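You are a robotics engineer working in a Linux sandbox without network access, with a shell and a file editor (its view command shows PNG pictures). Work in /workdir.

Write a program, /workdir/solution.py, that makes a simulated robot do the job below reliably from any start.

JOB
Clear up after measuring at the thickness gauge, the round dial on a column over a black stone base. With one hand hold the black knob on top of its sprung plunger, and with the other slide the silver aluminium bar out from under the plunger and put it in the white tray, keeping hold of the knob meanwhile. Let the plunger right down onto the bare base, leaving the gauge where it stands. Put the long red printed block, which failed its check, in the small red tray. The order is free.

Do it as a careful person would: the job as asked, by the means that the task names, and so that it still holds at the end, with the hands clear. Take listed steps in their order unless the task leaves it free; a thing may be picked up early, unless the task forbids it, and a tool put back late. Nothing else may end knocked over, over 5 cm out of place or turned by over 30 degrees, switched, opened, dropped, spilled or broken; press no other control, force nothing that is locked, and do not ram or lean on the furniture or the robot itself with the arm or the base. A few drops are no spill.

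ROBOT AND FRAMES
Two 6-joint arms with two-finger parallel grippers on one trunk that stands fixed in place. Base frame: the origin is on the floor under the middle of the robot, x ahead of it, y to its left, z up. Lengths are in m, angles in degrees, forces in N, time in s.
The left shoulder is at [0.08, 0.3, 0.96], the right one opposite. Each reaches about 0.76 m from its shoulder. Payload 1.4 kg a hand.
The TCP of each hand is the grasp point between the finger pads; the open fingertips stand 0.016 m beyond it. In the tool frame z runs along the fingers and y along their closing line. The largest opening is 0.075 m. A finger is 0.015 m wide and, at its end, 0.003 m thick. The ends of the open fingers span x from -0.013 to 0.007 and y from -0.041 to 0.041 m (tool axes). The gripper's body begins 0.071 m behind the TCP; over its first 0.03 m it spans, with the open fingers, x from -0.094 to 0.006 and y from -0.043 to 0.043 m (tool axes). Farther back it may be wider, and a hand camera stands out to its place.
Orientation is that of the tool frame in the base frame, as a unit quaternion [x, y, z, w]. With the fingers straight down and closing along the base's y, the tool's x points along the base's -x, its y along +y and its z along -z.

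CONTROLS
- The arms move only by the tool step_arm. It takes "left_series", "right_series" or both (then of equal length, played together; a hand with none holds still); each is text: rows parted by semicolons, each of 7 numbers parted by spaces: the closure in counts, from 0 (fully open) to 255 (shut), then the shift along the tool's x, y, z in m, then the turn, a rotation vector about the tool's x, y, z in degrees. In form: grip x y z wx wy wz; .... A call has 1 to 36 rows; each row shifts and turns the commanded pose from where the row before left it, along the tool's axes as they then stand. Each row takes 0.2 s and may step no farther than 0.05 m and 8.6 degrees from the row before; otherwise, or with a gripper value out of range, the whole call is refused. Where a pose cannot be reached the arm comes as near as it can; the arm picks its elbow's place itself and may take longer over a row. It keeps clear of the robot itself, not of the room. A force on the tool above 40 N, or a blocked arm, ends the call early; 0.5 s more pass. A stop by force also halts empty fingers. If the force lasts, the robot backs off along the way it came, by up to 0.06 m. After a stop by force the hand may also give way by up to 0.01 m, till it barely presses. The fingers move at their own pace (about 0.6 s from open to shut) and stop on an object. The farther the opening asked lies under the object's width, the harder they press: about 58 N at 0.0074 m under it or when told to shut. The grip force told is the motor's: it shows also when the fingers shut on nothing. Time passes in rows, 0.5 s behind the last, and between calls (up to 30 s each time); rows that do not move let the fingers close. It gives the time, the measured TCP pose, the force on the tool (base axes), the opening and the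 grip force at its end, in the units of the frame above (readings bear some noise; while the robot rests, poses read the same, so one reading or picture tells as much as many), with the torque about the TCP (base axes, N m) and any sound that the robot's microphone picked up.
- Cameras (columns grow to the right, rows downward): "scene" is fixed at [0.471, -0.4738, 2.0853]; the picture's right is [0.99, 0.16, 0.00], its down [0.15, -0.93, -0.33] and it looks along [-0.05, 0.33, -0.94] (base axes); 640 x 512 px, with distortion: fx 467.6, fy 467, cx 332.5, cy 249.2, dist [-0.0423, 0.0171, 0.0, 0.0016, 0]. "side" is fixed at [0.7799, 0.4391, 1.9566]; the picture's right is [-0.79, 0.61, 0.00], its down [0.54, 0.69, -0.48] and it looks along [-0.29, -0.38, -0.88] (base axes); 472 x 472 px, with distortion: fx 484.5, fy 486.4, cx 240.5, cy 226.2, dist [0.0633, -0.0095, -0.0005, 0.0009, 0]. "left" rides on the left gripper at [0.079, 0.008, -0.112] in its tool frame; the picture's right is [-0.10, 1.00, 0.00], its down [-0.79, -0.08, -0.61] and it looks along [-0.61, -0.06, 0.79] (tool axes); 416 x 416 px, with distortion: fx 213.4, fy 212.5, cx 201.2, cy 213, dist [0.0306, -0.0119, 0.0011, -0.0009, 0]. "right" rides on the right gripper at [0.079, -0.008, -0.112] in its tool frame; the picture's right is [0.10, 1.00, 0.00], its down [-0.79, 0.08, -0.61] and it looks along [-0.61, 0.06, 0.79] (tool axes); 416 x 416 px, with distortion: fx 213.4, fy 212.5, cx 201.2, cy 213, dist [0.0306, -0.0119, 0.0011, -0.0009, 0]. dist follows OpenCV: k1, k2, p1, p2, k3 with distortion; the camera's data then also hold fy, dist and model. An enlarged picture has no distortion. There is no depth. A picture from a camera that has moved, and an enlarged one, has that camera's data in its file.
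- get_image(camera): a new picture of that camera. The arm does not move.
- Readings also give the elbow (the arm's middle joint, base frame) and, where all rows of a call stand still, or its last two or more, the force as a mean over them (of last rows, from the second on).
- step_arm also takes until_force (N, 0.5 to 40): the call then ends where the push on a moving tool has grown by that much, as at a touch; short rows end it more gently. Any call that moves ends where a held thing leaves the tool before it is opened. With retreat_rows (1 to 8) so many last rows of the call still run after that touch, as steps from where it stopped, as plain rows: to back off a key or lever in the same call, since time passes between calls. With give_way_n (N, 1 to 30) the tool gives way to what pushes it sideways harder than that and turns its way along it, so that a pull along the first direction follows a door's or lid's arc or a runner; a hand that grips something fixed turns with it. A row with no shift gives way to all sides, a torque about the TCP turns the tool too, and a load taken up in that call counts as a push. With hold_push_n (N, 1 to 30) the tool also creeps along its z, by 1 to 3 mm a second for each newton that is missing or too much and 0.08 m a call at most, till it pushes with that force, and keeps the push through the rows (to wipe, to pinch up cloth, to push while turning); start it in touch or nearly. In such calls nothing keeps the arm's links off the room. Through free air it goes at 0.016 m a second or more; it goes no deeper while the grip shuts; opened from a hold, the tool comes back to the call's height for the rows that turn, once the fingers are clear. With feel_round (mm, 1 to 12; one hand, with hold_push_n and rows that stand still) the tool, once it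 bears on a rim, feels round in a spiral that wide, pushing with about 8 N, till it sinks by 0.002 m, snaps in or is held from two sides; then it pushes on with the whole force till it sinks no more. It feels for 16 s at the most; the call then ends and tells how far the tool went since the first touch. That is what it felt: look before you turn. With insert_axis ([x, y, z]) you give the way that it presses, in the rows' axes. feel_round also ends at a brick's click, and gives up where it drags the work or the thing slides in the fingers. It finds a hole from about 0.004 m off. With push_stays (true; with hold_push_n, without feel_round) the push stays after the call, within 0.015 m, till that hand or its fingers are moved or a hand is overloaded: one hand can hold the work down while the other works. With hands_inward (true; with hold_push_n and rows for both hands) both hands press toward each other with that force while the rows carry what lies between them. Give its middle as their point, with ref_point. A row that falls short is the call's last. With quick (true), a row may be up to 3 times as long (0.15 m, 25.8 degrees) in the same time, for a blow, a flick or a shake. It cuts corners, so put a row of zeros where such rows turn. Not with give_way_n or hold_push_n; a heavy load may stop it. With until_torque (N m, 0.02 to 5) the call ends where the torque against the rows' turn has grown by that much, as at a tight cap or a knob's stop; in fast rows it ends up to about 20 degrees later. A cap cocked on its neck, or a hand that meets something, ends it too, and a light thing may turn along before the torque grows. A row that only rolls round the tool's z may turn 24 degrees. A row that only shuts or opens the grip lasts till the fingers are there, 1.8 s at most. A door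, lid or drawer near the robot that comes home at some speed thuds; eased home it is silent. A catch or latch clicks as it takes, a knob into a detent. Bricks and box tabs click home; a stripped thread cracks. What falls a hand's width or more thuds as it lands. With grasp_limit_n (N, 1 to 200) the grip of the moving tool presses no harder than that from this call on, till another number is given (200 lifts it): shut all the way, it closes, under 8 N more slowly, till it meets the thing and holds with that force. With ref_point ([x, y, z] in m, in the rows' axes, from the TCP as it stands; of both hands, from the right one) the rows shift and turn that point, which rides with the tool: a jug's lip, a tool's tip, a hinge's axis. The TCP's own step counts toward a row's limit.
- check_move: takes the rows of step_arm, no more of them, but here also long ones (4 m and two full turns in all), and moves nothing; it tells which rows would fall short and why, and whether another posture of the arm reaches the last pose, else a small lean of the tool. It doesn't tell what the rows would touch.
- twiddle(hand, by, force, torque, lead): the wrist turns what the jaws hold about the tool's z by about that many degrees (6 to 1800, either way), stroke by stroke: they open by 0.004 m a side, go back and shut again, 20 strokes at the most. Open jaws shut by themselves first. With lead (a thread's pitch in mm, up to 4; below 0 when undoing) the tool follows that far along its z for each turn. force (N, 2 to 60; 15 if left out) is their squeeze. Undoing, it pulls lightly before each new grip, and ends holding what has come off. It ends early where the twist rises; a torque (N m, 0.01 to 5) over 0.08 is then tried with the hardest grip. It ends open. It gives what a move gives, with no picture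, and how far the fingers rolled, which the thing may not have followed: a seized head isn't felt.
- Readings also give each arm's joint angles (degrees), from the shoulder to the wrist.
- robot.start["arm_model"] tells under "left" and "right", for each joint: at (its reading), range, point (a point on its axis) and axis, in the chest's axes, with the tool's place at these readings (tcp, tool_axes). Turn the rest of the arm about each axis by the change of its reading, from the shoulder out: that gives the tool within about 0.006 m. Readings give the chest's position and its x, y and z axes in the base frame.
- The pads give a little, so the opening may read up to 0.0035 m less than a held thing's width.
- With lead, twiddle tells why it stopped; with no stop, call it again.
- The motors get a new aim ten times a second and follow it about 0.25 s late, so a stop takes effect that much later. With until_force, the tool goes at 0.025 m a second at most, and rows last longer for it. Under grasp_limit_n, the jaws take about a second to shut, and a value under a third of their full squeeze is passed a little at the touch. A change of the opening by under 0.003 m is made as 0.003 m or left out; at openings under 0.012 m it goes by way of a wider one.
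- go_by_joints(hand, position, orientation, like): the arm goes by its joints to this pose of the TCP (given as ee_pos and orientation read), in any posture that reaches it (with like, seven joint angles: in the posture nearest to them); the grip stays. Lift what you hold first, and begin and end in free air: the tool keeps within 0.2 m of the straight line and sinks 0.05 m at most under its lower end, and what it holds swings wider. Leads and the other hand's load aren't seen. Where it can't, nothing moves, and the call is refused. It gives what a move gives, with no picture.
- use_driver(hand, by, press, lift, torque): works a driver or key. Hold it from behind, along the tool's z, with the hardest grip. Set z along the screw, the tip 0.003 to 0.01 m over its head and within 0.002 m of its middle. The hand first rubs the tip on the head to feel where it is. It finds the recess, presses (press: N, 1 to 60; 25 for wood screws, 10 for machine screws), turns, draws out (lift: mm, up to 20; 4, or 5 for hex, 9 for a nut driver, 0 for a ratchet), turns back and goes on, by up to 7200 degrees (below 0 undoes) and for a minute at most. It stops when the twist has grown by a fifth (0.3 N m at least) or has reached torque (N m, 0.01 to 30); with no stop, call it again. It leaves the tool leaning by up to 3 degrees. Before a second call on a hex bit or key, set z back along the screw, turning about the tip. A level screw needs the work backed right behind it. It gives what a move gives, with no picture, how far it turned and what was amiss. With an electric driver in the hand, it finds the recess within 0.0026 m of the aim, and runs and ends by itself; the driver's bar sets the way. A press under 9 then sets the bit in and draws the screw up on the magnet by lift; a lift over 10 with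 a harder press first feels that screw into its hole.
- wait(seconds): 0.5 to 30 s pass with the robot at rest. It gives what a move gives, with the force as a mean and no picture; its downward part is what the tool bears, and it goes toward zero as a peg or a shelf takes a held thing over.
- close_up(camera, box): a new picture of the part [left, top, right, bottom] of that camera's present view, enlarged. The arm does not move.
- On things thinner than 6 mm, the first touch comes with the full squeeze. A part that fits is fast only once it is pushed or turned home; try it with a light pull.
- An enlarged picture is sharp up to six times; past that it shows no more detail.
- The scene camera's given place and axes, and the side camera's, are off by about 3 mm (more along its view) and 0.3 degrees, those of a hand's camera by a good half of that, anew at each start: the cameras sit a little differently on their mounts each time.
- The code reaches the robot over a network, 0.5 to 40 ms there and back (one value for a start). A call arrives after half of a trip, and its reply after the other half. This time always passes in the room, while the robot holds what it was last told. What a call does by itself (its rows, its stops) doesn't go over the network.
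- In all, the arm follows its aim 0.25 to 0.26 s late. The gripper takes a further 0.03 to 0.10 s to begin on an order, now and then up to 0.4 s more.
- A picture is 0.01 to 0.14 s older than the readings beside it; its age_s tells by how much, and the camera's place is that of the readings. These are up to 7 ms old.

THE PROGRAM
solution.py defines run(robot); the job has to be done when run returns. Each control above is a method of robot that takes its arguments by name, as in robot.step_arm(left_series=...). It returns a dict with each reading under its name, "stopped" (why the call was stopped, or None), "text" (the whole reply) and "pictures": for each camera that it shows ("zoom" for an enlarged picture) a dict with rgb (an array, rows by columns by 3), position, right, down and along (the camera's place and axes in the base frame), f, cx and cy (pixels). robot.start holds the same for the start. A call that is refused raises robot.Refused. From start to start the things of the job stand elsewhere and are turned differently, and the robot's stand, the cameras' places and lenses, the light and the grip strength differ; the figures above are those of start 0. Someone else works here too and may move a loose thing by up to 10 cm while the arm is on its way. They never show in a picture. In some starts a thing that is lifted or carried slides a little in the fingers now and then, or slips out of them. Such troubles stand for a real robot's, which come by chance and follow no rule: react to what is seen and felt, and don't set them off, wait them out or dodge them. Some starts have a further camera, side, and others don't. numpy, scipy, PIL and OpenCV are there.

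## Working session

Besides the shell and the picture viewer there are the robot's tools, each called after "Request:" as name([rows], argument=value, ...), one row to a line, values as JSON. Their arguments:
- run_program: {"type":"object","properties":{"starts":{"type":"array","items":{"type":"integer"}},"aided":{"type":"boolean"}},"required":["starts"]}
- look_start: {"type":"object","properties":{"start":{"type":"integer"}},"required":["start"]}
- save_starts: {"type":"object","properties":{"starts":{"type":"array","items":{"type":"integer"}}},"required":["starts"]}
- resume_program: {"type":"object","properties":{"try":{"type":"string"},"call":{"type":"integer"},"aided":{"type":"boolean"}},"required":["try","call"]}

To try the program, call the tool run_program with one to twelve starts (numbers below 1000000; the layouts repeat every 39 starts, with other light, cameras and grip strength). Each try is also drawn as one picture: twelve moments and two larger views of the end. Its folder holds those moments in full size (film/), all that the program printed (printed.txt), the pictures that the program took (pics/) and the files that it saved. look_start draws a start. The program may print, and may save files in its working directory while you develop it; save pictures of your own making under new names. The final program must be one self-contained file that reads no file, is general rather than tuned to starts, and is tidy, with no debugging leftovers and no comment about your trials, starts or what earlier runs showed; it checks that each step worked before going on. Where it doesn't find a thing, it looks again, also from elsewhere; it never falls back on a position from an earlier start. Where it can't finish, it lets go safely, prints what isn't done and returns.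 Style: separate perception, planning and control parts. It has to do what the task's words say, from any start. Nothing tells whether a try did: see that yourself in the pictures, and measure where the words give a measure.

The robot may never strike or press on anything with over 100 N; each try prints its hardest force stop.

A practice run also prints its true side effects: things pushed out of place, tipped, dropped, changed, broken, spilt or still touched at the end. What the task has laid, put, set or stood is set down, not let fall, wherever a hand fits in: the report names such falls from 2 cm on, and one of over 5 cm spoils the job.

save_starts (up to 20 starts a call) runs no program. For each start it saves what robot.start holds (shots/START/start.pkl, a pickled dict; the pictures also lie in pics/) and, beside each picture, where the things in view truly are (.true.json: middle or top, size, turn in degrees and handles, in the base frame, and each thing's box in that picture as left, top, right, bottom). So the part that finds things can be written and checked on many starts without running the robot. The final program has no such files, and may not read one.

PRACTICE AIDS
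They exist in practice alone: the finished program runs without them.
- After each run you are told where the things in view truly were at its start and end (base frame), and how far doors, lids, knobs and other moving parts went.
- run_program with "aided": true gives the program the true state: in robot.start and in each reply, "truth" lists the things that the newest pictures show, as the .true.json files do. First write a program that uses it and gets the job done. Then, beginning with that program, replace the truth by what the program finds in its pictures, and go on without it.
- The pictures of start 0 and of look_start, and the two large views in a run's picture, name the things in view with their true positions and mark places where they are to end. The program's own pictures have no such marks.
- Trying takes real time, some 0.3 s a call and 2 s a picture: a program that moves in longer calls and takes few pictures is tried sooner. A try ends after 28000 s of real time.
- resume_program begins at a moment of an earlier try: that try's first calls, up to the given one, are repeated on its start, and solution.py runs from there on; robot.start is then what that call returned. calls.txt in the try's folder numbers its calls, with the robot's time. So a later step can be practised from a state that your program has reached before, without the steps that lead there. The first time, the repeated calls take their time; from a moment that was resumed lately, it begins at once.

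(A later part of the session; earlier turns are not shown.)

Request:
run_program(starts=[835,836,837,838,839,840])

```text
start 835: the program ran to its end; ended at 264 s after 216 calls; force stops 0; side effects: none; picture: runs/058_start835/film.png
truly, at the start (base frame, m): thickness gauge lifting knob middle [0.547, 0.08, 1.087], slid to 0.0195 (shut 0.0, open 0.04); profile offcut middle [0.552, 0.09, 0.91], turned -90.0 degrees; flake tray middle [0.555, 0.403, 0.88], turned 107.0 degrees; rough printed block middle [0.576, -0.189, 0.872], turned 139.0 degrees; red parts tray middle [0.697, -0.198, 0.873], turned 77.0 degrees; thickness gauge zero button middle [0.53, 0.08, 1.003], slid to -0.0 (shut 0.0, open 0.003); thickness gauge middle [0.58, 0.08, 0.975], turned -90.0 degrees; assembly bench prints drawer middle [0.696, -0.37, 0.745], slid to 0.0 (shut 0.0, open 0.33); thickness gauge power switch middle [0.61, 0.08, 1.037], turned to -12.0 degrees (shut -12.0, open 12.0); assembly bench fittings drawer middle [0.696, 0.18, 0.745], slid to 0.0 (shut 0.0, open 0.33); printed gear middle [0.81, 0.37, 0.869], turned -90.0 degrees; battery cell middle [0.815, -0.36, 0.869], turned -90.0 degrees; printed bracket middle [0.8, 0.12, 0.877], turned -90.0 degrees; ribbon roll middle [0.83, -0.24, 0.881], turned -90.0 degrees; first printed roller bearing middle [0.84, 0.28, 0.879], slid to 0.0 (shut 0.0, open 0.006); printed roller middle [0.84, 0.28, 0.868], turned -90.0 degrees
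truly, at the end (base frame, m): thickness gauge lifting knob middle [0.547, 0.08, 1.067], slid to -0.0 (shut 0.0, open 0.04); profile offcut middle [0.554, 0.404, 0.874], turned 53.0 degrees; flake tray middle [0.554, 0.402, 0.88], turned 107.0 degrees; rough printed block middle [0.698, -0.199, 0.876], turned 168.0 degrees; red parts tray middle [0.697, -0.198, 0.873], turned 77.0 degrees; thickness gauge zero button middle [0.53, 0.08, 1.003], slid to -0.0 (shut 0.0, open 0.003)
truly, parts that move: thickness gauge lifting knob slides from 0 (shut) to 40 (open) mm: 19.5 at the start, 0 to 33 on the way, -0 at the end; thickness gauge zero button slides from 0 (shut) to 3 (open) mm: -0 at the start, -0 to -0 on the way, -0 at the end; assembly bench prints drawer slides from 0 (shut) to 330 (open) mm: 0 at the start, 0 to 0 on the way, 0 at the end; thickness gauge power switch turns from -12 (shut) to 12 (open) degrees: -12 at the start, -12 to -12 on the way, -12 at the end; assembly bench fittings drawer slides from 0 (shut) to 330 (open) mm: 0 at the start, 0 to 0 on the way, 0 at the end; first printed roller bearing slides from 0 (shut) to 6 (open) mm: 0 at the start, 0 to 0 on the way, 0 at the end; second printed roller bearing slides from 0 (shut) to 6 (open) mm: 0 at the start, 0 to 0 on the way, 0 at the end; second printed housing brass insert slides from 0 (shut) to 6 (open) mm: 0 at the start, 0 to 0 on the way, 0 at the end

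start 836: the program ran to its end; ended at 48 s after 54 calls; force stops 0; side effects: none; picture: runs/058_start836/film.png
truly, at the start (base frame, m): thickness gauge lifting knob middle [0.597, -0.37, 1.087], slid to 0.0195 (shut 0.0, open 0.04); profile offcut middle [0.602, -0.36, 0.91], turned -90.0 degrees; flake tray middle [0.656, -0.075, 0.88], turned 99.0 degrees; rough printed block middle [0.704, -0.662, 0.872], turned -157.0 degrees; red parts tray middle [0.592, -0.74, 0.873], turned 117.0 degrees; assembly bench swatches drawer middle [0.746, 0.28, 0.745], slid to 0.0 (shut 0.0, open 0.33)
truly, at the end (base frame, m): thickness gauge lifting knob middle [0.597, -0.37, 1.087], slid to 0.0195 (shut 0.0, open 0.04); profile offcut middle [0.602, -0.36, 0.91], turned -90.0 degrees; flake tray middle [0.656, -0.075, 0.88], turned 99.0 degrees; rough printed block middle [0.704, -0.662, 0.872], turned -157.0 degrees; red parts tray middle [0.592, -0.74, 0.873], turned 117.0 degrees; thickness gauge zero button middle [0.58, -0.37, 1.003], slid to -0.0 (shut 0.0, open 0.003); thickness gauge middle [0.63, -0.37, 0.975], turned -90.0 degrees; thickness gauge power switch middle [0.66, -0.37, 1.037], turned to -12.0 degrees (shut -12.0, open 12.0)
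truly, parts that move: thickness gauge lifting knob slides from 0 (shut) to 40 (open) mm: 19.5 at the start, 19.5 to 19.5 on the way, 19.5 at the end; assembly bench swatches drawer slides from 0 (shut) to 330 (open) mm: 0 at the start, 0 to 0 on the way, 0 at the end; thickness gauge zero button slides from 0 (shut) to 3 (open) mm: -0 at the start, -0 to -0 on the way, -0 at the end; thickness gauge power switch turns from -12 (shut) to 12 (open) degrees: -12 at the start, -12 to -12 on the way, -12 at the end
Not done: putting the block in the red tray, because the block is out of reach.
Not done: clearing the gauge, because the hands cannot reach both the knob and the bar.

start 837: the program ran to its end; ended at 212 s after 154 calls; force stops 0; side effects: none; picture: runs/058_start837/film.png
truly, at the start (base frame, m): thickness gauge lifting knob middle [0.497, 0.03, 1.087], slid to 0.0195 (shut 0.0, open 0.04); profile offcut middle [0.502, 0.04, 0.91], turned -90.0 degrees; flake tray middle [0.682, 0.194, 0.88], turned 178.0 degrees; rough printed block middle [0.561, -0.161, 0.872], turned 48.0 degrees; red parts tray middle [0.61, -0.265, 0.873], turned -57.0 degrees; thickness gauge middle [0.53, 0.03, 0.975], turned -90.0 degrees; thickness gauge zero button middle [0.48, 0.03, 1.003], slid to -0.0 (shut 0.0, open 0.003); assembly bench prints drawer middle [0.646, -0.42, 0.745], slid to 0.0 (shut 0.0, open 0.33); assembly bench fittings drawer middle [0.646, 0.13, 0.745], slid to 0.0 (shut 0.0, open 0.33); thickness gauge power switch middle [0.56, 0.03, 1.037], turned to -12.0 degrees (shut -12.0, open 12.0); printed gear middle [0.76, 0.32, 0.869], turned -90.0 degrees; ribbon roll middle [0.78, -0.29, 0.881], turned -90.0 degrees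; battery cell middle [0.765, -0.41, 0.869], turned -90.0 degrees; ribbon roll middle [0.78, -0.2, 0.881], turned -90.0 degrees; printed knob middle [0.75, -0.12, 0.871], turned -90.0 degrees; first printed roller bearing middle [0.79, 0.23, 0.879], slid to 0.0 (shut 0.0, open 0.006)
truly, at the end (base frame, m): thickness gauge lifting knob middle [0.497, 0.03, 1.067], slid to -0.0 (shut 0.0, open 0.04); profile offcut middle [0.686, 0.193, 0.874], turned -53.0 degrees; flake tray middle [0.682, 0.194, 0.88], turned 178.0 degrees; rough printed block middle [0.608, -0.262, 0.876], turned 32.0 degrees; red parts tray middle [0.608, -0.261, 0.873], turned -56.0 degrees; assembly bench prints drawer middle [0.646, -0.42, 0.745], slid to 0.0 (shut 0.0, open 0.33); thickness gauge zero button middle [0.48, 0.03, 1.003], slid to -0.0 (shut 0.0, open 0.003)
truly, parts that move: thickness gauge lifting knob slides from 0 (shut) to 40 (open) mm: 19.5 at the start, -0 to 33.8 on the way, -0 at the end; thickness gauge zero button slides from 0 (shut) to 3 (open) mm: -0 at the start, -0 to -0 on the way, -0 at the end; assembly bench prints drawer slides from 0 (shut) to 330 (open) mm: 0 at the start, 0 to 0 on the way, 0 at the end; assembly bench fittings drawer slides from 0 (shut) to 330 (open) mm: 0 at the start, 0 to 0 on the way, 0 at the end; thickness gauge power switch turns from -12 (shut) to 12 (open) degrees: -12 at the start, -12 to -12 on the way, -12 at the end; first printed roller bearing slides from 0 (shut) to 6 (open) mm: 0 at the start, 0 to 0 on the way, 0 at the end; second printed roller bearing slides from 0 (shut) to 6 (open) mm: 0 at the start, 0 to 0 on the way, 0 at the end; third printed roller bearing slides from 0 (shut) to 6 (open) mm: 0 at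 the start, 0 to 0 on the way, 0 at the end

start 838: the program ran to its end; ended at 195 s after 150 calls; force stops 0; side effects: none; picture: runs/058_start838/film.png
truly, at the start (base frame, m): thickness gauge lifting knob middle [0.497, -0.02, 1.087], slid to 0.0195 (shut 0.0, open 0.04); profile offcut middle [0.502, -0.01, 0.91], turned -90.0 degrees; flake tray middle [0.582, 0.236, 0.88], turned -84.0 degrees; rough printed block middle [0.646, -0.352, 0.872], turned 164.0 degrees; red parts tray middle [0.607, -0.247, 0.873], turned 15.0 degrees; thickness gauge middle [0.53, -0.02, 0.975], turned -90.0 degrees; thickness gauge zero button middle [0.48, -0.02, 1.003], slid to -0.0 (shut 0.0, open 0.003); assembly bench prints drawer middle [0.646, -0.47, 0.745], slid to 0.0 (shut 0.0, open 0.33); thickness gauge power switch middle [0.56, -0.02, 1.037], turned to -12.0 degrees (shut -12.0, open 12.0); assembly bench fittings drawer middle [0.646, 0.08, 0.745], slid to 0.0 (shut 0.0, open 0.33); printed gear middle [0.76, 0.27, 0.869], turned -90.0 degrees; printed knob middle [0.75, -0.17, 0.871], turned -90.0 degrees; ribbon roll middle [0.78, -0.34, 0.881], turned -90.0 degrees; ribbon roll middle [0.78, -0.25, 0.881], turned -90.0 degrees; printed housing middle [0.78, 0.36, 0.869], turned -90.0 degrees; battery cell middle [0.765, -0.46, 0.869], turned -90.0 degrees
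truly, at the end (base frame, m): thickness gauge lifting knob middle [0.497, -0.02, 1.067], slid to -0.0 (shut 0.0, open 0.04); profile offcut middle [0.583, 0.237, 0.874], turned -30.0 degrees; flake tray middle [0.582, 0.236, 0.88], turned -85.0 degrees; rough printed block middle [0.611, -0.245, 0.876], turned 107.0 degrees; red parts tray middle [0.612, -0.246, 0.873], turned 17.0 degrees; assembly bench prints drawer middle [0.646, -0.47, 0.745], slid to 0.0 (shut 0.0, open 0.33)
truly, parts that move: thickness gauge lifting knob slides from 0 (shut) to 40 (open) mm: 19.5 at the start, -0 to 33.8 on the way, -0 at the end; thickness gauge zero button slides from 0 (shut) to 3 (open) mm: -0 at the start, -0 to -0 on the way, -0 at the end; assembly bench prints drawer slides from 0 (shut) to 330 (open) mm: 0 at the start, 0 to 0 on the way, 0 at the end; thickness gauge power switch turns from -12 (shut) to 12 (open) degrees: -12 at the start, -12 to -12 on the way, -12 at the end; assembly bench fittings drawer slides from 0 (shut) to 330 (open) mm: 0 at the start, 0 to 0 on the way, 0 at the end; cell tester cradle spring contact slides from 0 (shut) to 5 (open) mm: -0 at the start, -0 to -0 on the way, -0 at the end; tag printer power switch turns from -12 (shut) to 12 (open) degrees: -12 at the start, -12 to -12 on the way, -12 at the end; second printed roller bearing slides from 0 (shut) to 6 (open) mm: 0 at the start, 0 to 0 on the way, 0 at the end

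start 839: the program ran to its end; ended at 263 s after 172 calls; force stops 0; side effects: none; picture: runs/058_start839/film.png
truly, at the start (base frame, m): thickness gauge lifting knob middle [0.497, 0.03, 1.087], slid to 0.0195 (shut 0.0, open 0.04); profile offcut middle [0.502, 0.04, 0.91], turned -90.0 degrees; flake tray middle [0.559, 0.386, 0.88], turned 169.0 degrees; rough printed block middle [0.537, -0.241, 0.872], turned -32.0 degrees; red parts tray middle [0.53, -0.349, 0.873], turned -124.0 degrees; thickness gauge middle [0.53, 0.03, 0.975], turned -90.0 degrees; thickness gauge zero button middle [0.48, 0.03, 1.003], slid to -0.0 (shut 0.0, open 0.003); assembly bench prints drawer middle [0.646, -0.42, 0.745], slid to 0.0 (shut 0.0, open 0.33); assembly bench fittings drawer middle [0.646, 0.13, 0.745], slid to 0.0 (shut 0.0, open 0.33); thickness gauge power switch middle [0.56, 0.03, 1.037], turned to -12.0 degrees (shut -12.0, open 12.0); printed gear middle [0.76, 0.32, 0.869], turned -90.0 degrees; ribbon roll middle [0.78, -0.29, 0.881], turned -90.0 degrees; battery cell middle [0.765, -0.41, 0.869], turned -90.0 degrees; second printed housing brass insert middle [0.78, 0.41, 0.881], slid to 0.0 (shut 0.0, open 0.006); printed housing middle [0.78, 0.41, 0.869], turned -90.0 degrees; first printed roller bearing middle [0.79, 0.23, 0.879], slid to 0.0 (shut 0.0, open 0.006)
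truly, at the end (base frame, m): thickness gauge lifting knob middle [0.497, 0.03, 1.067], slid to -0.0 (shut 0.0, open 0.04); profile offcut middle [0.562, 0.389, 0.874], turned 45.0 degrees; flake tray middle [0.559, 0.386, 0.88], turned 169.0 degrees; rough printed block middle [0.533, -0.348, 0.876], turned -38.0 degrees; red parts tray middle [0.532, -0.345, 0.873], turned -127.0 degrees; thickness gauge zero button middle [0.48, 0.03, 1.003], slid to -0.0 (shut 0.0, open 0.003)
truly, parts that move: thickness gauge lifting knob slides from 0 (shut) to 40 (open) mm: 19.5 at the start, -0 to 33.3 on the way, -0 at the end; thickness gauge zero button slides from 0 (shut) to 3 (open) mm: -0 at the start, -0 to -0 on the way, -0 at the end; assembly bench prints drawer slides from 0 (shut) to 330 (open) mm: 0 at the start, 0 to 0 on the way, 0 at the end; assembly bench fittings drawer slides from 0 (shut) to 330 (open) mm: 0 at the start, 0 to 0 on the way, 0 at the end; thickness gauge power switch turns from -12 (shut) to 12 (open) degrees: -12 at the start, -12 to -12 on the way, -12 at the end; second printed housing brass insert slides from 0 (shut) to 6 (open) mm: 0 at the start, 0 to 0 on the way, 0 at the end; first printed roller bearing slides from 0 (shut) to 6 (open) mm: 0 at the start, 0 to 0 on the way, 0 at the end; second printed roller bearing slides from 0 (shut) to 6 (open) mm: 0 at the start, 0 to 0 on the way, 0 at the end

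start 840: the program ran to its end; ended at 205 s after 167 calls; force stops 0; side effects: none; picture: runs/058_start840/film.png
truly, at the start (base frame, m): thickness gauge lifting knob middle [0.497, 0.03, 1.087], slid to 0.0195 (shut 0.0, open 0.04); profile offcut middle [0.502, 0.04, 0.91], turned -90.0 degrees; flake tray middle [0.554, 0.409, 0.88], turned -83.0 degrees; rough printed block middle [0.677, -0.142, 0.872], turned -79.0 degrees; red parts tray middle [0.67, -0.318, 0.873], turned 160.0 degrees; thickness gauge middle [0.53, 0.03, 0.975], turned -90.0 degrees; thickness gauge zero button middle [0.48, 0.03, 1.003], slid to -0.0 (shut 0.0, open 0.003); assembly bench prints drawer middle [0.646, -0.42, 0.745], slid to 0.0 (shut 0.0, open 0.33); assembly bench fittings drawer middle [0.646, 0.13, 0.745], slid to 0.0 (shut 0.0, open 0.33); thickness gauge power switch middle [0.56, 0.03, 1.037], turned to -12.0 degrees (shut -12.0, open 12.0); printed gear middle [0.76, 0.32, 0.869], turned -90.0 degrees; ribbon roll middle [0.78, -0.29, 0.881], turned -90.0 degrees; battery cell middle [0.765, -0.41, 0.869], turned -90.0 degrees; printed housing middle [0.78, 0.41, 0.869], turned -90.0 degrees; ribbon roll middle [0.78, -0.2, 0.881], turned -90.0 degrees; first printed roller bearing middle [0.79, 0.23, 0.879], slid to 0.0 (shut 0.0, open 0.006)
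truly, at the end (base frame, m): thickness gauge lifting knob middle [0.497, 0.03, 1.067], slid to -0.0 (shut 0.0, open 0.04); profile offcut middle [0.555, 0.41, 0.874], turned 37.0 degrees; flake tray middle [0.554, 0.409, 0.88], turned -83.0 degrees; rough printed block middle [0.675, -0.32, 0.876], turned -109.0 degrees; red parts tray middle [0.675, -0.32, 0.873], turned 162.0 degrees; thickness gauge zero button middle [0.48, 0.03, 1.003], slid to -0.0 (shut 0.0, open 0.003); assembly bench prints drawer middle [0.646, -0.42, 0.745], slid to 0.0 (shut 0.0, open 0.33)
truly, parts that move: thickness gauge lifting knob slides from 0 (shut) to 40 (open) mm: 19.5 at the start, -0 to 31.2 on the way, -0 at the end; thickness gauge zero button slides from 0 (shut) to 3 (open) mm: -0 at the start, -0 to -0 on the way, -0 at the end; assembly bench prints drawer slides from 0 (shut) to 330 (open) mm: 0 at the start, 0 to 0 on the way, 0 at the end; assembly bench fittings drawer slides from 0 (shut) to 330 (open) mm: 0 at the start, 0 to 0 on the way, 0 at the end; thickness gauge power switch turns from -12 (shut) to 12 (open) degrees: -12 at the start, -12 to -12 on the way, -12 at the end; first printed roller bearing slides from 0 (shut) to 6 (open) mm: 0 at the start, 0 to 0 on the way, 0 at the end; cell tester cradle spring contact slides from 0 (shut) to 5 (open) mm: -0 at the start, -0 to -0 on the way, -0 at the end; tag printer print button slides from 0 (shut) to 3 (open) mm: -0 at the start, -0 to -0 on the way, -0 at the end
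```

Request:
run_program(starts=[841,842,843,844,845,846])

```text
start 841: the program ran to its end; ended at 214 s after 175 calls; force stops 0; side effects: none; picture: runs/059_start841/film.png
truly, at the start (base frame, m): thickness gauge lifting knob middle [0.547, 0.03, 1.087], slid to 0.0195 (shut 0.0, open 0.04); profile offcut middle [0.552, 0.04, 0.91], turned -90.0 degrees; flake tray middle [0.676, 0.372, 0.88], turned 118.0 degrees; rough printed block middle [0.562, -0.161, 0.872], turned 113.0 degrees; red parts tray middle [0.643, -0.415, 0.873], turned -54.0 degrees; thickness gauge zero button middle [0.53, 0.03, 1.003], slid to -0.0 (shut 0.0, open 0.003); thickness gauge middle [0.58, 0.03, 0.975], turned -90.0 degrees; assembly bench prints drawer middle [0.696, -0.42, 0.745], slid to 0.0 (shut 0.0, open 0.33); assembly bench fittings drawer middle [0.696, 0.13, 0.745], slid to 0.0 (shut 0.0, open 0.33); thickness gauge power switch middle [0.61, 0.03, 1.037], turned to -12.0 degrees (shut -12.0, open 12.0); printed gear middle [0.81, 0.32, 0.869], turned -90.0 degrees; battery cell middle [0.815, -0.41, 0.869], turned -90.0 degrees; ribbon roll middle [0.83, -0.29, 0.881], turned -90.0 degrees; printed knob middle [0.8, -0.12, 0.871], turned -90.0 degrees; ribbon roll middle [0.83, -0.2, 0.881], turned -90.0 degrees; printed housing middle [0.83, 0.41, 0.869], turned -90.0 degrees
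truly, at the end (base frame, m): thickness gauge lifting knob middle [0.547, 0.03, 1.067], slid to -0.0 (shut 0.0, open 0.04); profile offcut middle [0.679, 0.37, 0.874], turned -7.0 degrees; flake tray middle [0.676, 0.372, 0.88], turned 118.0 degrees; rough printed block middle [0.64, -0.416, 0.876], turned 38.0 degrees; red parts tray middle [0.642, -0.415, 0.873], turned -52.0 degrees
truly, parts that move: thickness gauge lifting knob slides from 0 (shut) to 40 (open) mm: 19.5 at the start, -0 to 33.1 on the way, -0 at the end; thickness gauge zero button slides from 0 (shut) to 3 (open) mm: -0 at the start, -0 to -0 on the way, -0 at the end; assembly bench prints drawer slides from 0 (shut) to 330 (open) mm: 0 at the start, 0 to 0 on the way, 0 at the end; assembly bench fittings drawer slides from 0 (shut) to 330 (open) mm: 0 at the start, 0 to 0 on the way, 0 at the end; thickness gauge power switch turns from -12 (shut) to 12 (open) degrees: -12 at the start, -12 to -12 on the way, -12 at the end; tag printer power switch turns from -12 (shut) to 12 (open) degrees: -12 at the start, -12 to -12 on the way, -12 at the end; second printed roller bearing slides from 0 (shut) to 6 (open) mm: 0 at the start, 0 to 0 on the way, 0 at the end; first printed roller bearing slides from 0 (shut) to 6 (open) mm: 0 at the start, 0 to 0 on the way, 0 at the end

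start 842: the program ran to its end; ended at 301 s after 211 calls; force stops 0; side effects: none; picture: runs/059_start842/film.png
truly, at the start (base frame, m): thickness gauge lifting knob middle [0.547, 0.03, 1.087], slid to 0.0195 (shut 0.0, open 0.04); profile offcut middle [0.552, 0.04, 0.91], turned -90.0 degrees; flake tray middle [0.641, 0.369, 0.88], turned -176.0 degrees; rough printed block middle [0.649, -0.214, 0.872], turned -66.0 degrees; red parts tray middle [0.701, -0.375, 0.873], turned 168.0 degrees; thickness gauge zero button middle [0.53, 0.03, 1.003], slid to -0.0 (shut 0.0, open 0.003); thickness gauge middle [0.58, 0.03, 0.975], turned -90.0 degrees; assembly bench prints drawer middle [0.696, -0.42, 0.745], slid to 0.0 (shut 0.0, open 0.33); assembly bench fittings drawer middle [0.696, 0.13, 0.745], slid to 0.0 (shut 0.0, open 0.33); thickness gauge power switch middle [0.61, 0.03, 1.037], turned to -12.0 degrees (shut -12.0, open 12.0); printed gear middle [0.81, 0.32, 0.869], turned -90.0 degrees; battery cell middle [0.815, -0.41, 0.869], turned -90.0 degrees; ribbon roll middle [0.83, -0.29, 0.881], turned -90.0 degrees; printed knob middle [0.8, -0.12, 0.871], turned -90.0 degrees; ribbon roll middle [0.83, -0.2, 0.881], turned -90.0 degrees; printed housing middle [0.83, 0.41, 0.869], turned -90.0 degrees
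truly, at the end (base frame, m): thickness gauge lifting knob middle [0.547, 0.03, 1.067], slid to -0.0 (shut 0.0, open 0.04); profile offcut middle [0.642, 0.37, 0.874], turned 55.0 degrees; flake tray middle [0.641, 0.369, 0.88], turned -176.0 degrees; rough printed block middle [0.691, -0.376, 0.876], turned -98.0 degrees; red parts tray middle [0.693, -0.373, 0.873], turned 171.0 degrees
truly, parts that move: thickness gauge lifting knob slides from 0 (shut) to 40 (open) mm: 19.5 at the start, 0 to 31.1 on the way, -0 at the end; thickness gauge zero button slides from 0 (shut) to 3 (open) mm: -0 at the start, -0 to -0 on the way, -0 at the end; assembly bench prints drawer slides from 0 (shut) to 330 (open) mm: 0 at the start, 0 to 0 on the way, 0 at the end; assembly bench fittings drawer slides from 0 (shut) to 330 (open) mm: 0 at the start, 0 to 0 on the way, 0 at the end; thickness gauge power switch turns from -12 (shut) to 12 (open) degrees: -12 at the start, -12 to -12 on the way, -12 at the end; tag printer power switch turns from -12 (shut) to 12 (open) degrees: -12 at the start, -12 to -12 on the way, -12 at the end; cell tester cradle spring contact slides from 0 (shut) to 5 (open) mm: -0 at the start, -0 to -0 on the way, -0 at the end; second printed roller bearing slides from 0 (shut) to 6 (open) mm: 0 at the start, 0 to 0 on the way, 0 at the end

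start 843: the program ran to its end; ended at 202 s after 163 calls; force stops 0; side effects: none; picture: runs/059_start843/film.png
truly, at the start (base frame, m): thickness gauge lifting knob middle [0.547, 0.03, 1.087], slid to 0.0195 (shut 0.0, open 0.04); profile offcut middle [0.552, 0.04, 0.91], turned -90.0 degrees; flake tray middle [0.619, 0.222, 0.88], turned 143.0 degrees; rough printed block middle [0.602, -0.155, 0.872], turned -86.0 degrees; red parts tray middle [0.659, -0.432, 0.873], turned 145.0 degrees; thickness gauge zero button middle [0.53, 0.03, 1.003], slid to -0.0 (shut 0.0, open 0.003); thickness gauge middle [0.58, 0.03, 0.975], turned -90.0 degrees; assembly bench prints drawer middle [0.696, -0.42, 0.745], slid to 0.0 (shut 0.0, open 0.33); assembly bench fittings drawer middle [0.696, 0.13, 0.745], slid to 0.0 (shut 0.0, open 0.33); thickness gauge power switch middle [0.61, 0.03, 1.037], turned to -12.0 degrees (shut -12.0, open 12.0); printed gear middle [0.81, 0.32, 0.869], turned -90.0 degrees; battery cell middle [0.815, -0.41, 0.869], turned -90.0 degrees; ribbon roll middle [0.83, -0.29, 0.881], turned -90.0 degrees; printed knob middle [0.8, -0.12, 0.871], turned -90.0 degrees; ribbon roll middle [0.83, -0.2, 0.881], turned -90.0 degrees; printed housing middle [0.83, 0.41, 0.869], turned -90.0 degrees
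truly, at the end (base frame, m): thickness gauge lifting knob middle [0.547, 0.03, 1.067], slid to -0.0 (shut 0.0, open 0.04); profile offcut middle [0.621, 0.223, 0.874], turned 18.0 degrees; flake tray middle [0.619, 0.222, 0.88], turned 143.0 degrees; rough printed block middle [0.654, -0.431, 0.876], turned -123.0 degrees; red parts tray middle [0.654, -0.428, 0.873], turned 148.0 degrees
truly, parts that move: thickness gauge lifting knob slides from 0 (shut) to 40 (open) mm: 19.5 at the start, -0 to 32 on the way, -0 at the end; thickness gauge zero button slides from 0 (shut) to 3 (open) mm: -0 at the start, -0 to -0 on the way, -0 at the end; assembly bench prints drawer slides from 0 (shut) to 330 (open) mm: 0 at the start, 0 to 0 on the way, 0 at the end; assembly bench fittings drawer slides from 0 (shut) to 330 (open) mm: 0 at the start, 0 to 0 on the way, 0 at the end; thickness gauge power switch turns from -12 (shut) to 12 (open) degrees: -12 at the start, -12 to -12 on the way, -12 at the end; cell tester cradle spring contact slides from 0 (shut) to 5 (open) mm: -0 at the start, -0 to -0 on the way, -0 at the end; second printed roller bearing slides from 0 (shut) to 6 (open) mm: 0 at the start, 0 to 0 on the way, 0 at the end; first printed roller bearing slides from 0 (shut) to 6 (open) mm: 0 at the start, 0 to 0 on the way, 0 at the end

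start 844: the program ran to its end; ended at 216 s after 151 calls; force stops 0; side effects: none; picture: runs/059_start844/film.png
truly, at the start (base frame, m): thickness gauge lifting knob middle [0.497, 0.03, 1.087], slid to 0.0195 (shut 0.0, open 0.04); profile offcut middle [0.502, 0.04, 0.91], turned -90.0 degrees; flake tray middle [0.542, 0.339, 0.88], turned 124.0 degrees; rough printed block middle [0.488, -0.167, 0.872], turned 157.0 degrees; red parts tray middle [0.64, -0.257, 0.873], turned -7.0 degrees; thickness gauge middle [0.53, 0.03, 0.975], turned -90.0 degrees; assembly bench prints drawer middle [0.646, -0.42, 0.745], slid to 0.0 (shut 0.0, open 0.33); thickness gauge zero button middle [0.48, 0.03, 1.003], slid to -0.0 (shut 0.0, open 0.003); assembly bench fittings drawer middle [0.646, 0.13, 0.745], slid to 0.0 (shut 0.0, open 0.33); thickness gauge power switch middle [0.56, 0.03, 1.037], turned to -12.0 degrees (shut -12.0, open 12.0); printed gear middle [0.76, 0.32, 0.869], turned -90.0 degrees; ribbon roll middle [0.78, -0.29, 0.881], turned -90.0 degrees; battery cell middle [0.765, -0.41, 0.869], turned -90.0 degrees; ribbon roll middle [0.78, -0.2, 0.881], turned -90.0 degrees; second printed housing brass insert middle [0.78, 0.41, 0.881], slid to 0.0 (shut 0.0, open 0.006); printed housing middle [0.78, 0.41, 0.869], turned -90.0 degrees
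truly, at the end (base frame, m): thickness gauge lifting knob middle [0.497, 0.03, 1.067], slid to -0.0 (shut 0.0, open 0.04); profile offcut middle [0.546, 0.34, 0.874], turned 4.0 degrees; flake tray middle [0.542, 0.339, 0.88], turned 124.0 degrees; rough printed block middle [0.645, -0.254, 0.876], turned 84.0 degrees; red parts tray middle [0.646, -0.257, 0.873], turned -4.0 degrees; thickness gauge zero button middle [0.48, 0.03, 1.003], slid to -0.0 (shut 0.0, open 0.003); assembly bench prints drawer middle [0.646, -0.42, 0.745], slid to 0.0 (shut 0.0, open 0.33)
truly, parts that move: thickness gauge lifting knob slides from 0 (shut) to 40 (open) mm: 19.5 at the start, -0 to 33.2 on the way, -0 at the end; assembly bench prints drawer slides from 0 (shut) to 330 (open) mm: 0 at the start, 0 to 0 on the way, 0 at the end; thickness gauge zero button slides from 0 (shut) to 3 (open) mm: -0 at the start, -0 to -0 on the way, -0 at the end; assembly bench fittings drawer slides from 0 (shut) to 330 (open) mm: 0 at the start, 0 to 0 on the way, 0 at the end; thickness gauge power switch turns from -12 (shut) to 12 (open) degrees: -12 at the start, -12 to -12 on the way, -12 at the end; second printed housing brass insert slides from 0 (shut) to 6 (open) mm: 0 at the start, 0 to 0 on the way, 0 at the end; second printed roller bearing slides from 0 (shut) to 6 (open) mm: 0 at the start, 0 to 0 on the way, 0 at the end; first printed roller bearing slides from 0 (shut) to 6 (open) mm: 0 at the start, 0 to 0 on the way, 0 at the end

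start 845: the program ran to its end; ended at 304 s after 227 calls; force stops 0; side effects: none; picture: runs/059_start845/film.png
truly, at the start (base frame, m): thickness gauge lifting knob middle [0.497, -0.02, 1.087], slid to 0.0195 (shut 0.0, open 0.04); profile offcut middle [0.502, -0.01, 0.91], turned -90.0 degrees; flake tray middle [0.519, 0.282, 0.88], turned 152.0 degrees; rough printed block middle [0.581, -0.22, 0.872], turned -149.0 degrees; red parts tray middle [0.621, -0.398, 0.873], turned -16.0 degrees; thickness gauge middle [0.53, -0.02, 0.975], turned -90.0 degrees; thickness gauge zero button middle [0.48, -0.02, 1.003], slid to -0.0 (shut 0.0, open 0.003); assembly bench prints drawer middle [0.646, -0.47, 0.745], slid to 0.0 (shut 0.0, open 0.33); thickness gauge power switch middle [0.56, -0.02, 1.037], turned to -12.0 degrees (shut -12.0, open 12.0); assembly bench fittings drawer middle [0.646, 0.08, 0.745], slid to 0.0 (shut 0.0, open 0.33); printed gear middle [0.76, 0.27, 0.869], turned -90.0 degrees; printed knob middle [0.75, -0.17, 0.871], turned -90.0 degrees; ribbon roll middle [0.78, -0.34, 0.881], turned -90.0 degrees; ribbon roll middle [0.78, -0.25, 0.881], turned -90.0 degrees; printed housing middle [0.78, 0.36, 0.869], turned -90.0 degrees; battery cell middle [0.765, -0.46, 0.869], turned -90.0 degrees
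truly, at the end (base frame, m): thickness gauge lifting knob middle [0.497, -0.02, 1.067], slid to -0.0 (shut 0.0, open 0.04); profile offcut middle [0.523, 0.284, 0.874], turned 26.0 degrees; flake tray middle [0.519, 0.282, 0.88], turned 152.0 degrees; rough printed block middle [0.619, -0.397, 0.876], turned -104.0 degrees; red parts tray middle [0.618, -0.396, 0.873], turned -13.0 degrees; assembly bench prints drawer middle [0.646, -0.47, 0.745], slid to 0.0 (shut 0.0, open 0.33); thickness gauge zero button middle [0.48, -0.02, 1.003], slid to -0.0 (shut 0.0, open 0.003)
truly, parts that move: thickness gauge lifting knob slides from 0 (shut) to 40 (open) mm: 19.5 at the start, 0 to 32.7 on the way, -0 at the end; thickness gauge zero button slides from 0 (shut) to 3 (open) mm: -0 at the start, -0 to -0 on the way, -0 at the end; assembly bench prints drawer slides from 0 (shut) to 330 (open) mm: 0 at the start, 0 to 0 on the way, 0 at the end; thickness gauge power switch turns from -12 (shut) to 12 (open) degrees: -12 at the start, -12 to -12 on the way, -12 at the end; assembly bench fittings drawer slides from 0 (shut) to 330 (open) mm: 0 at the start, 0 to 0 on the way, 0 at the end; tag printer power switch turns from -12 (shut) to 12 (open) degrees: -12 at the start, -12 to -12 on the way, -12 at the end; cell tester cradle spring contact slides from 0 (shut) to 5 (open) mm: -0 at the start, -0 to -0 on the way, -0 at the end; second printed roller bearing slides from 0 (shut) to 6 (open) mm: 0 at the start, 0 to 0 on the way, 0 at the end

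start 846: the program ran to its end; ended at 236 s after 160 calls; force stops 0; side effects: none; picture: runs/059_start846/film.png
truly, at the start (base frame, m): thickness gauge lifting knob middle [0.547, 0.03, 1.087], slid to 0.0195 (shut 0.0, open 0.04); profile offcut middle [0.552, 0.04, 0.91], turned -90.0 degrees; flake tray middle [0.616, 0.287, 0.88], turned 130.0 degrees; rough printed block middle [0.591, -0.23, 0.872], turned -77.0 degrees; red parts tray middle [0.672, -0.434, 0.873], turned 124.0 degrees; thickness gauge zero button middle [0.53, 0.03, 1.003], slid to -0.0 (shut 0.0, open 0.003); thickness gauge middle [0.58, 0.03, 0.975], turned -90.0 degrees; assembly bench prints drawer middle [0.696, -0.42, 0.745], slid to 0.0 (shut 0.0, open 0.33); assembly bench fittings drawer middle [0.696, 0.13, 0.745], slid to 0.0 (shut 0.0, open 0.33); thickness gauge power switch middle [0.61, 0.03, 1.037], turned to -12.0 degrees (shut -12.0, open 12.0); printed gear middle [0.81, 0.32, 0.869], turned -90.0 degrees; battery cell middle [0.815, -0.41, 0.869], turned -90.0 degrees; ribbon roll middle [0.83, -0.29, 0.881], turned -90.0 degrees; printed knob middle [0.8, -0.12, 0.871], turned -90.0 degrees; ribbon roll middle [0.83, -0.2, 0.881], turned -90.0 degrees; printed housing middle [0.83, 0.41, 0.869], turned -90.0 degrees
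truly, at the end (base frame, m): thickness gauge lifting knob middle [0.547, 0.03, 1.067], slid to -0.0 (shut 0.0, open 0.04); profile offcut middle [0.621, 0.289, 0.874], turned 5.0 degrees; flake tray middle [0.616, 0.287, 0.88], turned 130.0 degrees; rough printed block middle [0.667, -0.428, 0.876], turned -143.0 degrees; red parts tray middle [0.668, -0.43, 0.873], turned 127.0 degrees
truly, parts that move: thickness gauge lifting knob slides from 0 (shut) to 40 (open) mm: 19.5 at the start, -0 to 34.9 on the way, -0 at the end; thickness gauge zero button slides from 0 (shut) to 3 (open) mm: -0 at the start, -0 to -0 on the way, -0 at the end; assembly bench prints drawer slides from 0 (shut) to 330 (open) mm: 0 at the start, 0 to 0 on the way, 0 at the end; assembly bench fittings drawer slides from 0 (shut) to 330 (open) mm: 0 at the start, 0 to 0 on the way, 0 at the end; thickness gauge power switch turns from -12 (shut) to 12 (open) degrees: -12 at the start, -12 to -12 on the way, -12 at the end; second printed roller bearing slides from 0 (shut) to 6 (open) mm: 0 at the start, 0 to 0 on the way, 0 at the end; first printed roller bearing slides from 0 (shut) to 6 (open) mm: 0 at the start, 0 to 0 on the way, 0 at the end; third printed roller bearing slides from 0 (shut) to 6 (open) mm: 0 at the start, 0 to 0 on the way, 0 at the end
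```

View /workdir/runs/059_start845/film.png

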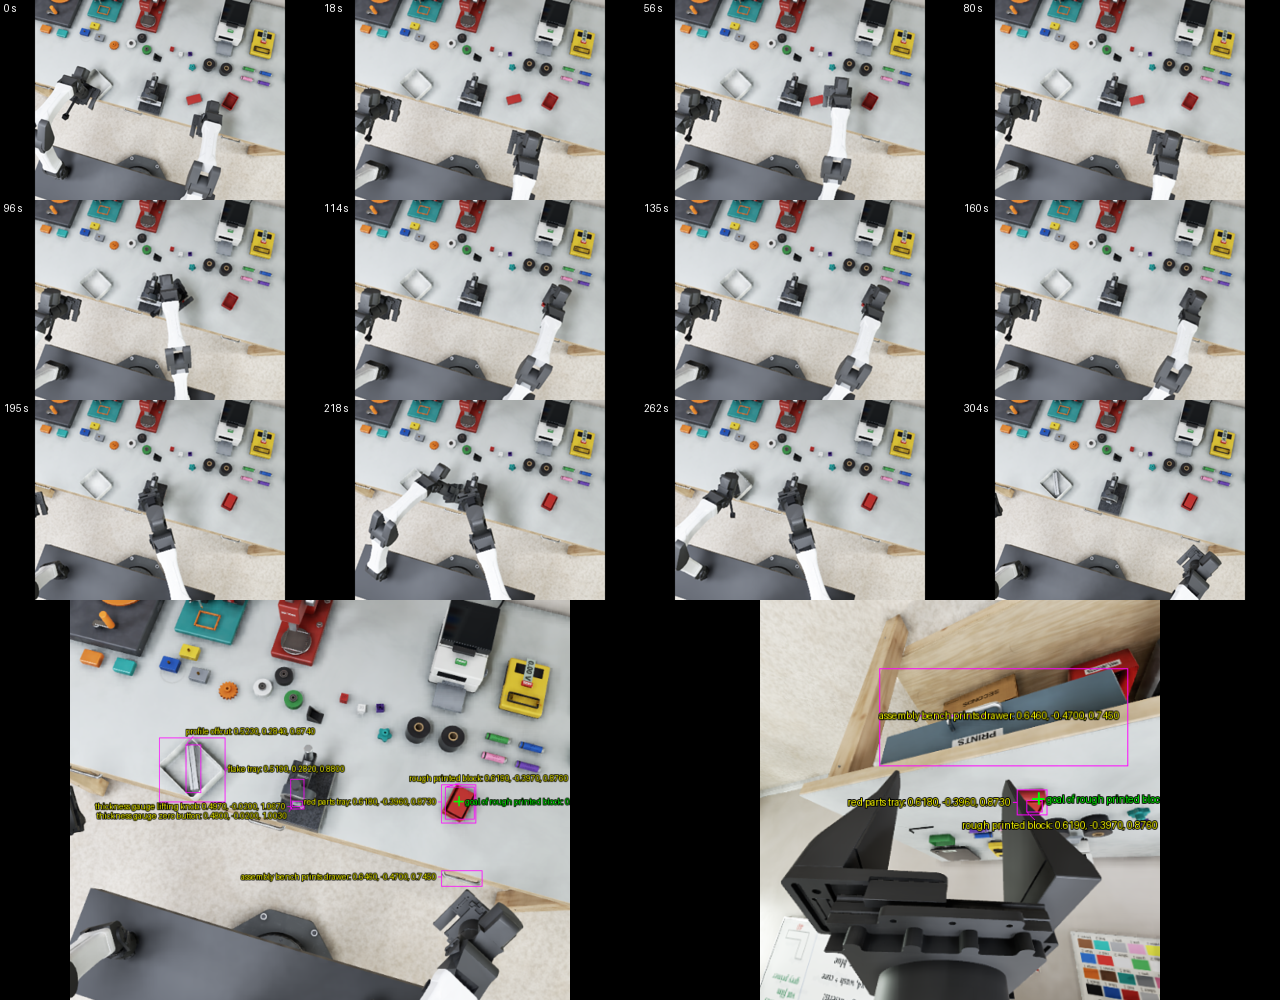

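View /workdir/runs/059_start842/film.png

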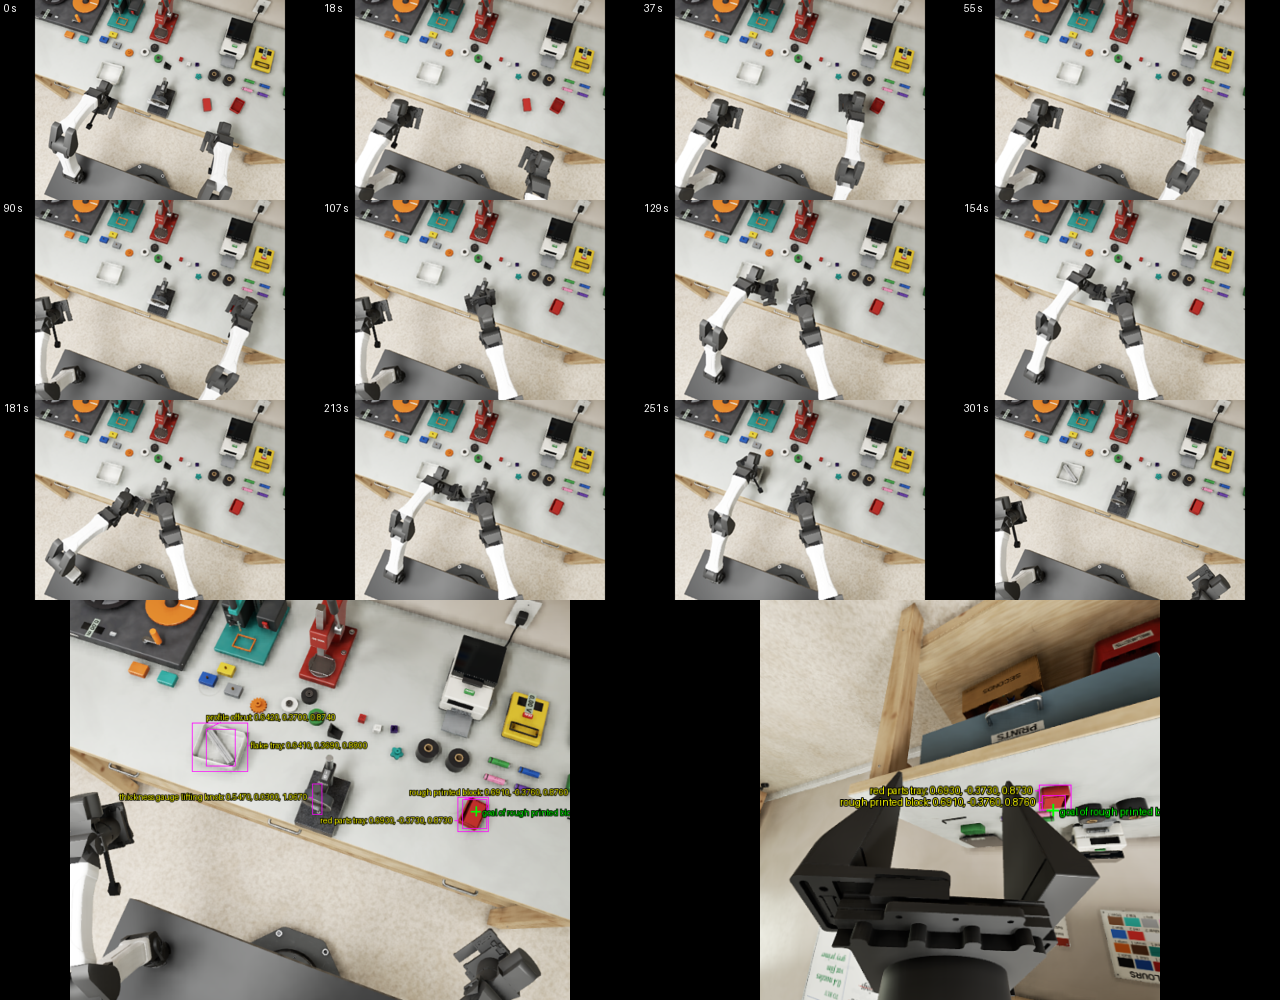

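```bash
cd /workdir; for d in runs/058_* runs/059_*; do echo "== $d: $(cat $d/printed.txt | head -5)"; done; ls runs/059_start845; sed -n 1,230p runs/059_start845/calls.txt | cut -c1-110 | awk 'NR%6==0'
```

```text
== runs/058_start835: 
== runs/058_start836: Not done: putting the block in the red tray, because the block is out of reach.
Not done: clearing the gauge, because the hands cannot reach both the knob and the bar.
== runs/058_start837: 
== runs/058_start838: 
== runs/058_start839: 
== runs/058_start840: 
== runs/059_start841: 
== runs/059_start842: 
== runs/059_start843: 
== runs/059_start844: 
== runs/059_start845: 
== runs/059_start846: 
calls.txt
film
film.png
pics
printed.txt
solution.py
6 9.4 s close_up
12 17.9 s close_up
18 25.2 s step_arm
24 32.4 s step_arm
30 75.6 s close_up
36 83.1 s step_arm
42 88.8 s close_up
48 94.9 s step_arm
54 102.1 s step_arm
60 110.7 s step_arm
66 115.8 s step_arm
72 121.3 s step_arm
78 126.4 s step_arm
84 131.5 s step_arm
90 137.1 s step_arm
96 142.2 s step_arm
102 147.2 s step_arm
108 152.8 s step_arm
114 157.9 s step_arm
120 162.7 s close_up
126 172.5 s close_up
132 187.2 s close_up
138 197.9 s step_arm
144 208.0 s close_up
150 215.8 s step_arm
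156 220.6 s step_arm
162 225.6 s step_arm
168 232.0 s step_arm
174 237.8 s step_arm
180 243.0 s step_arm
186 249.1 s step_arm
192 262.0 s step_arm
198 268.4 s step_arm
204 274.0 s step_arm
210 279.6 s close_up
216 287.3 s step_arm
222 293.1 s step_arm
```

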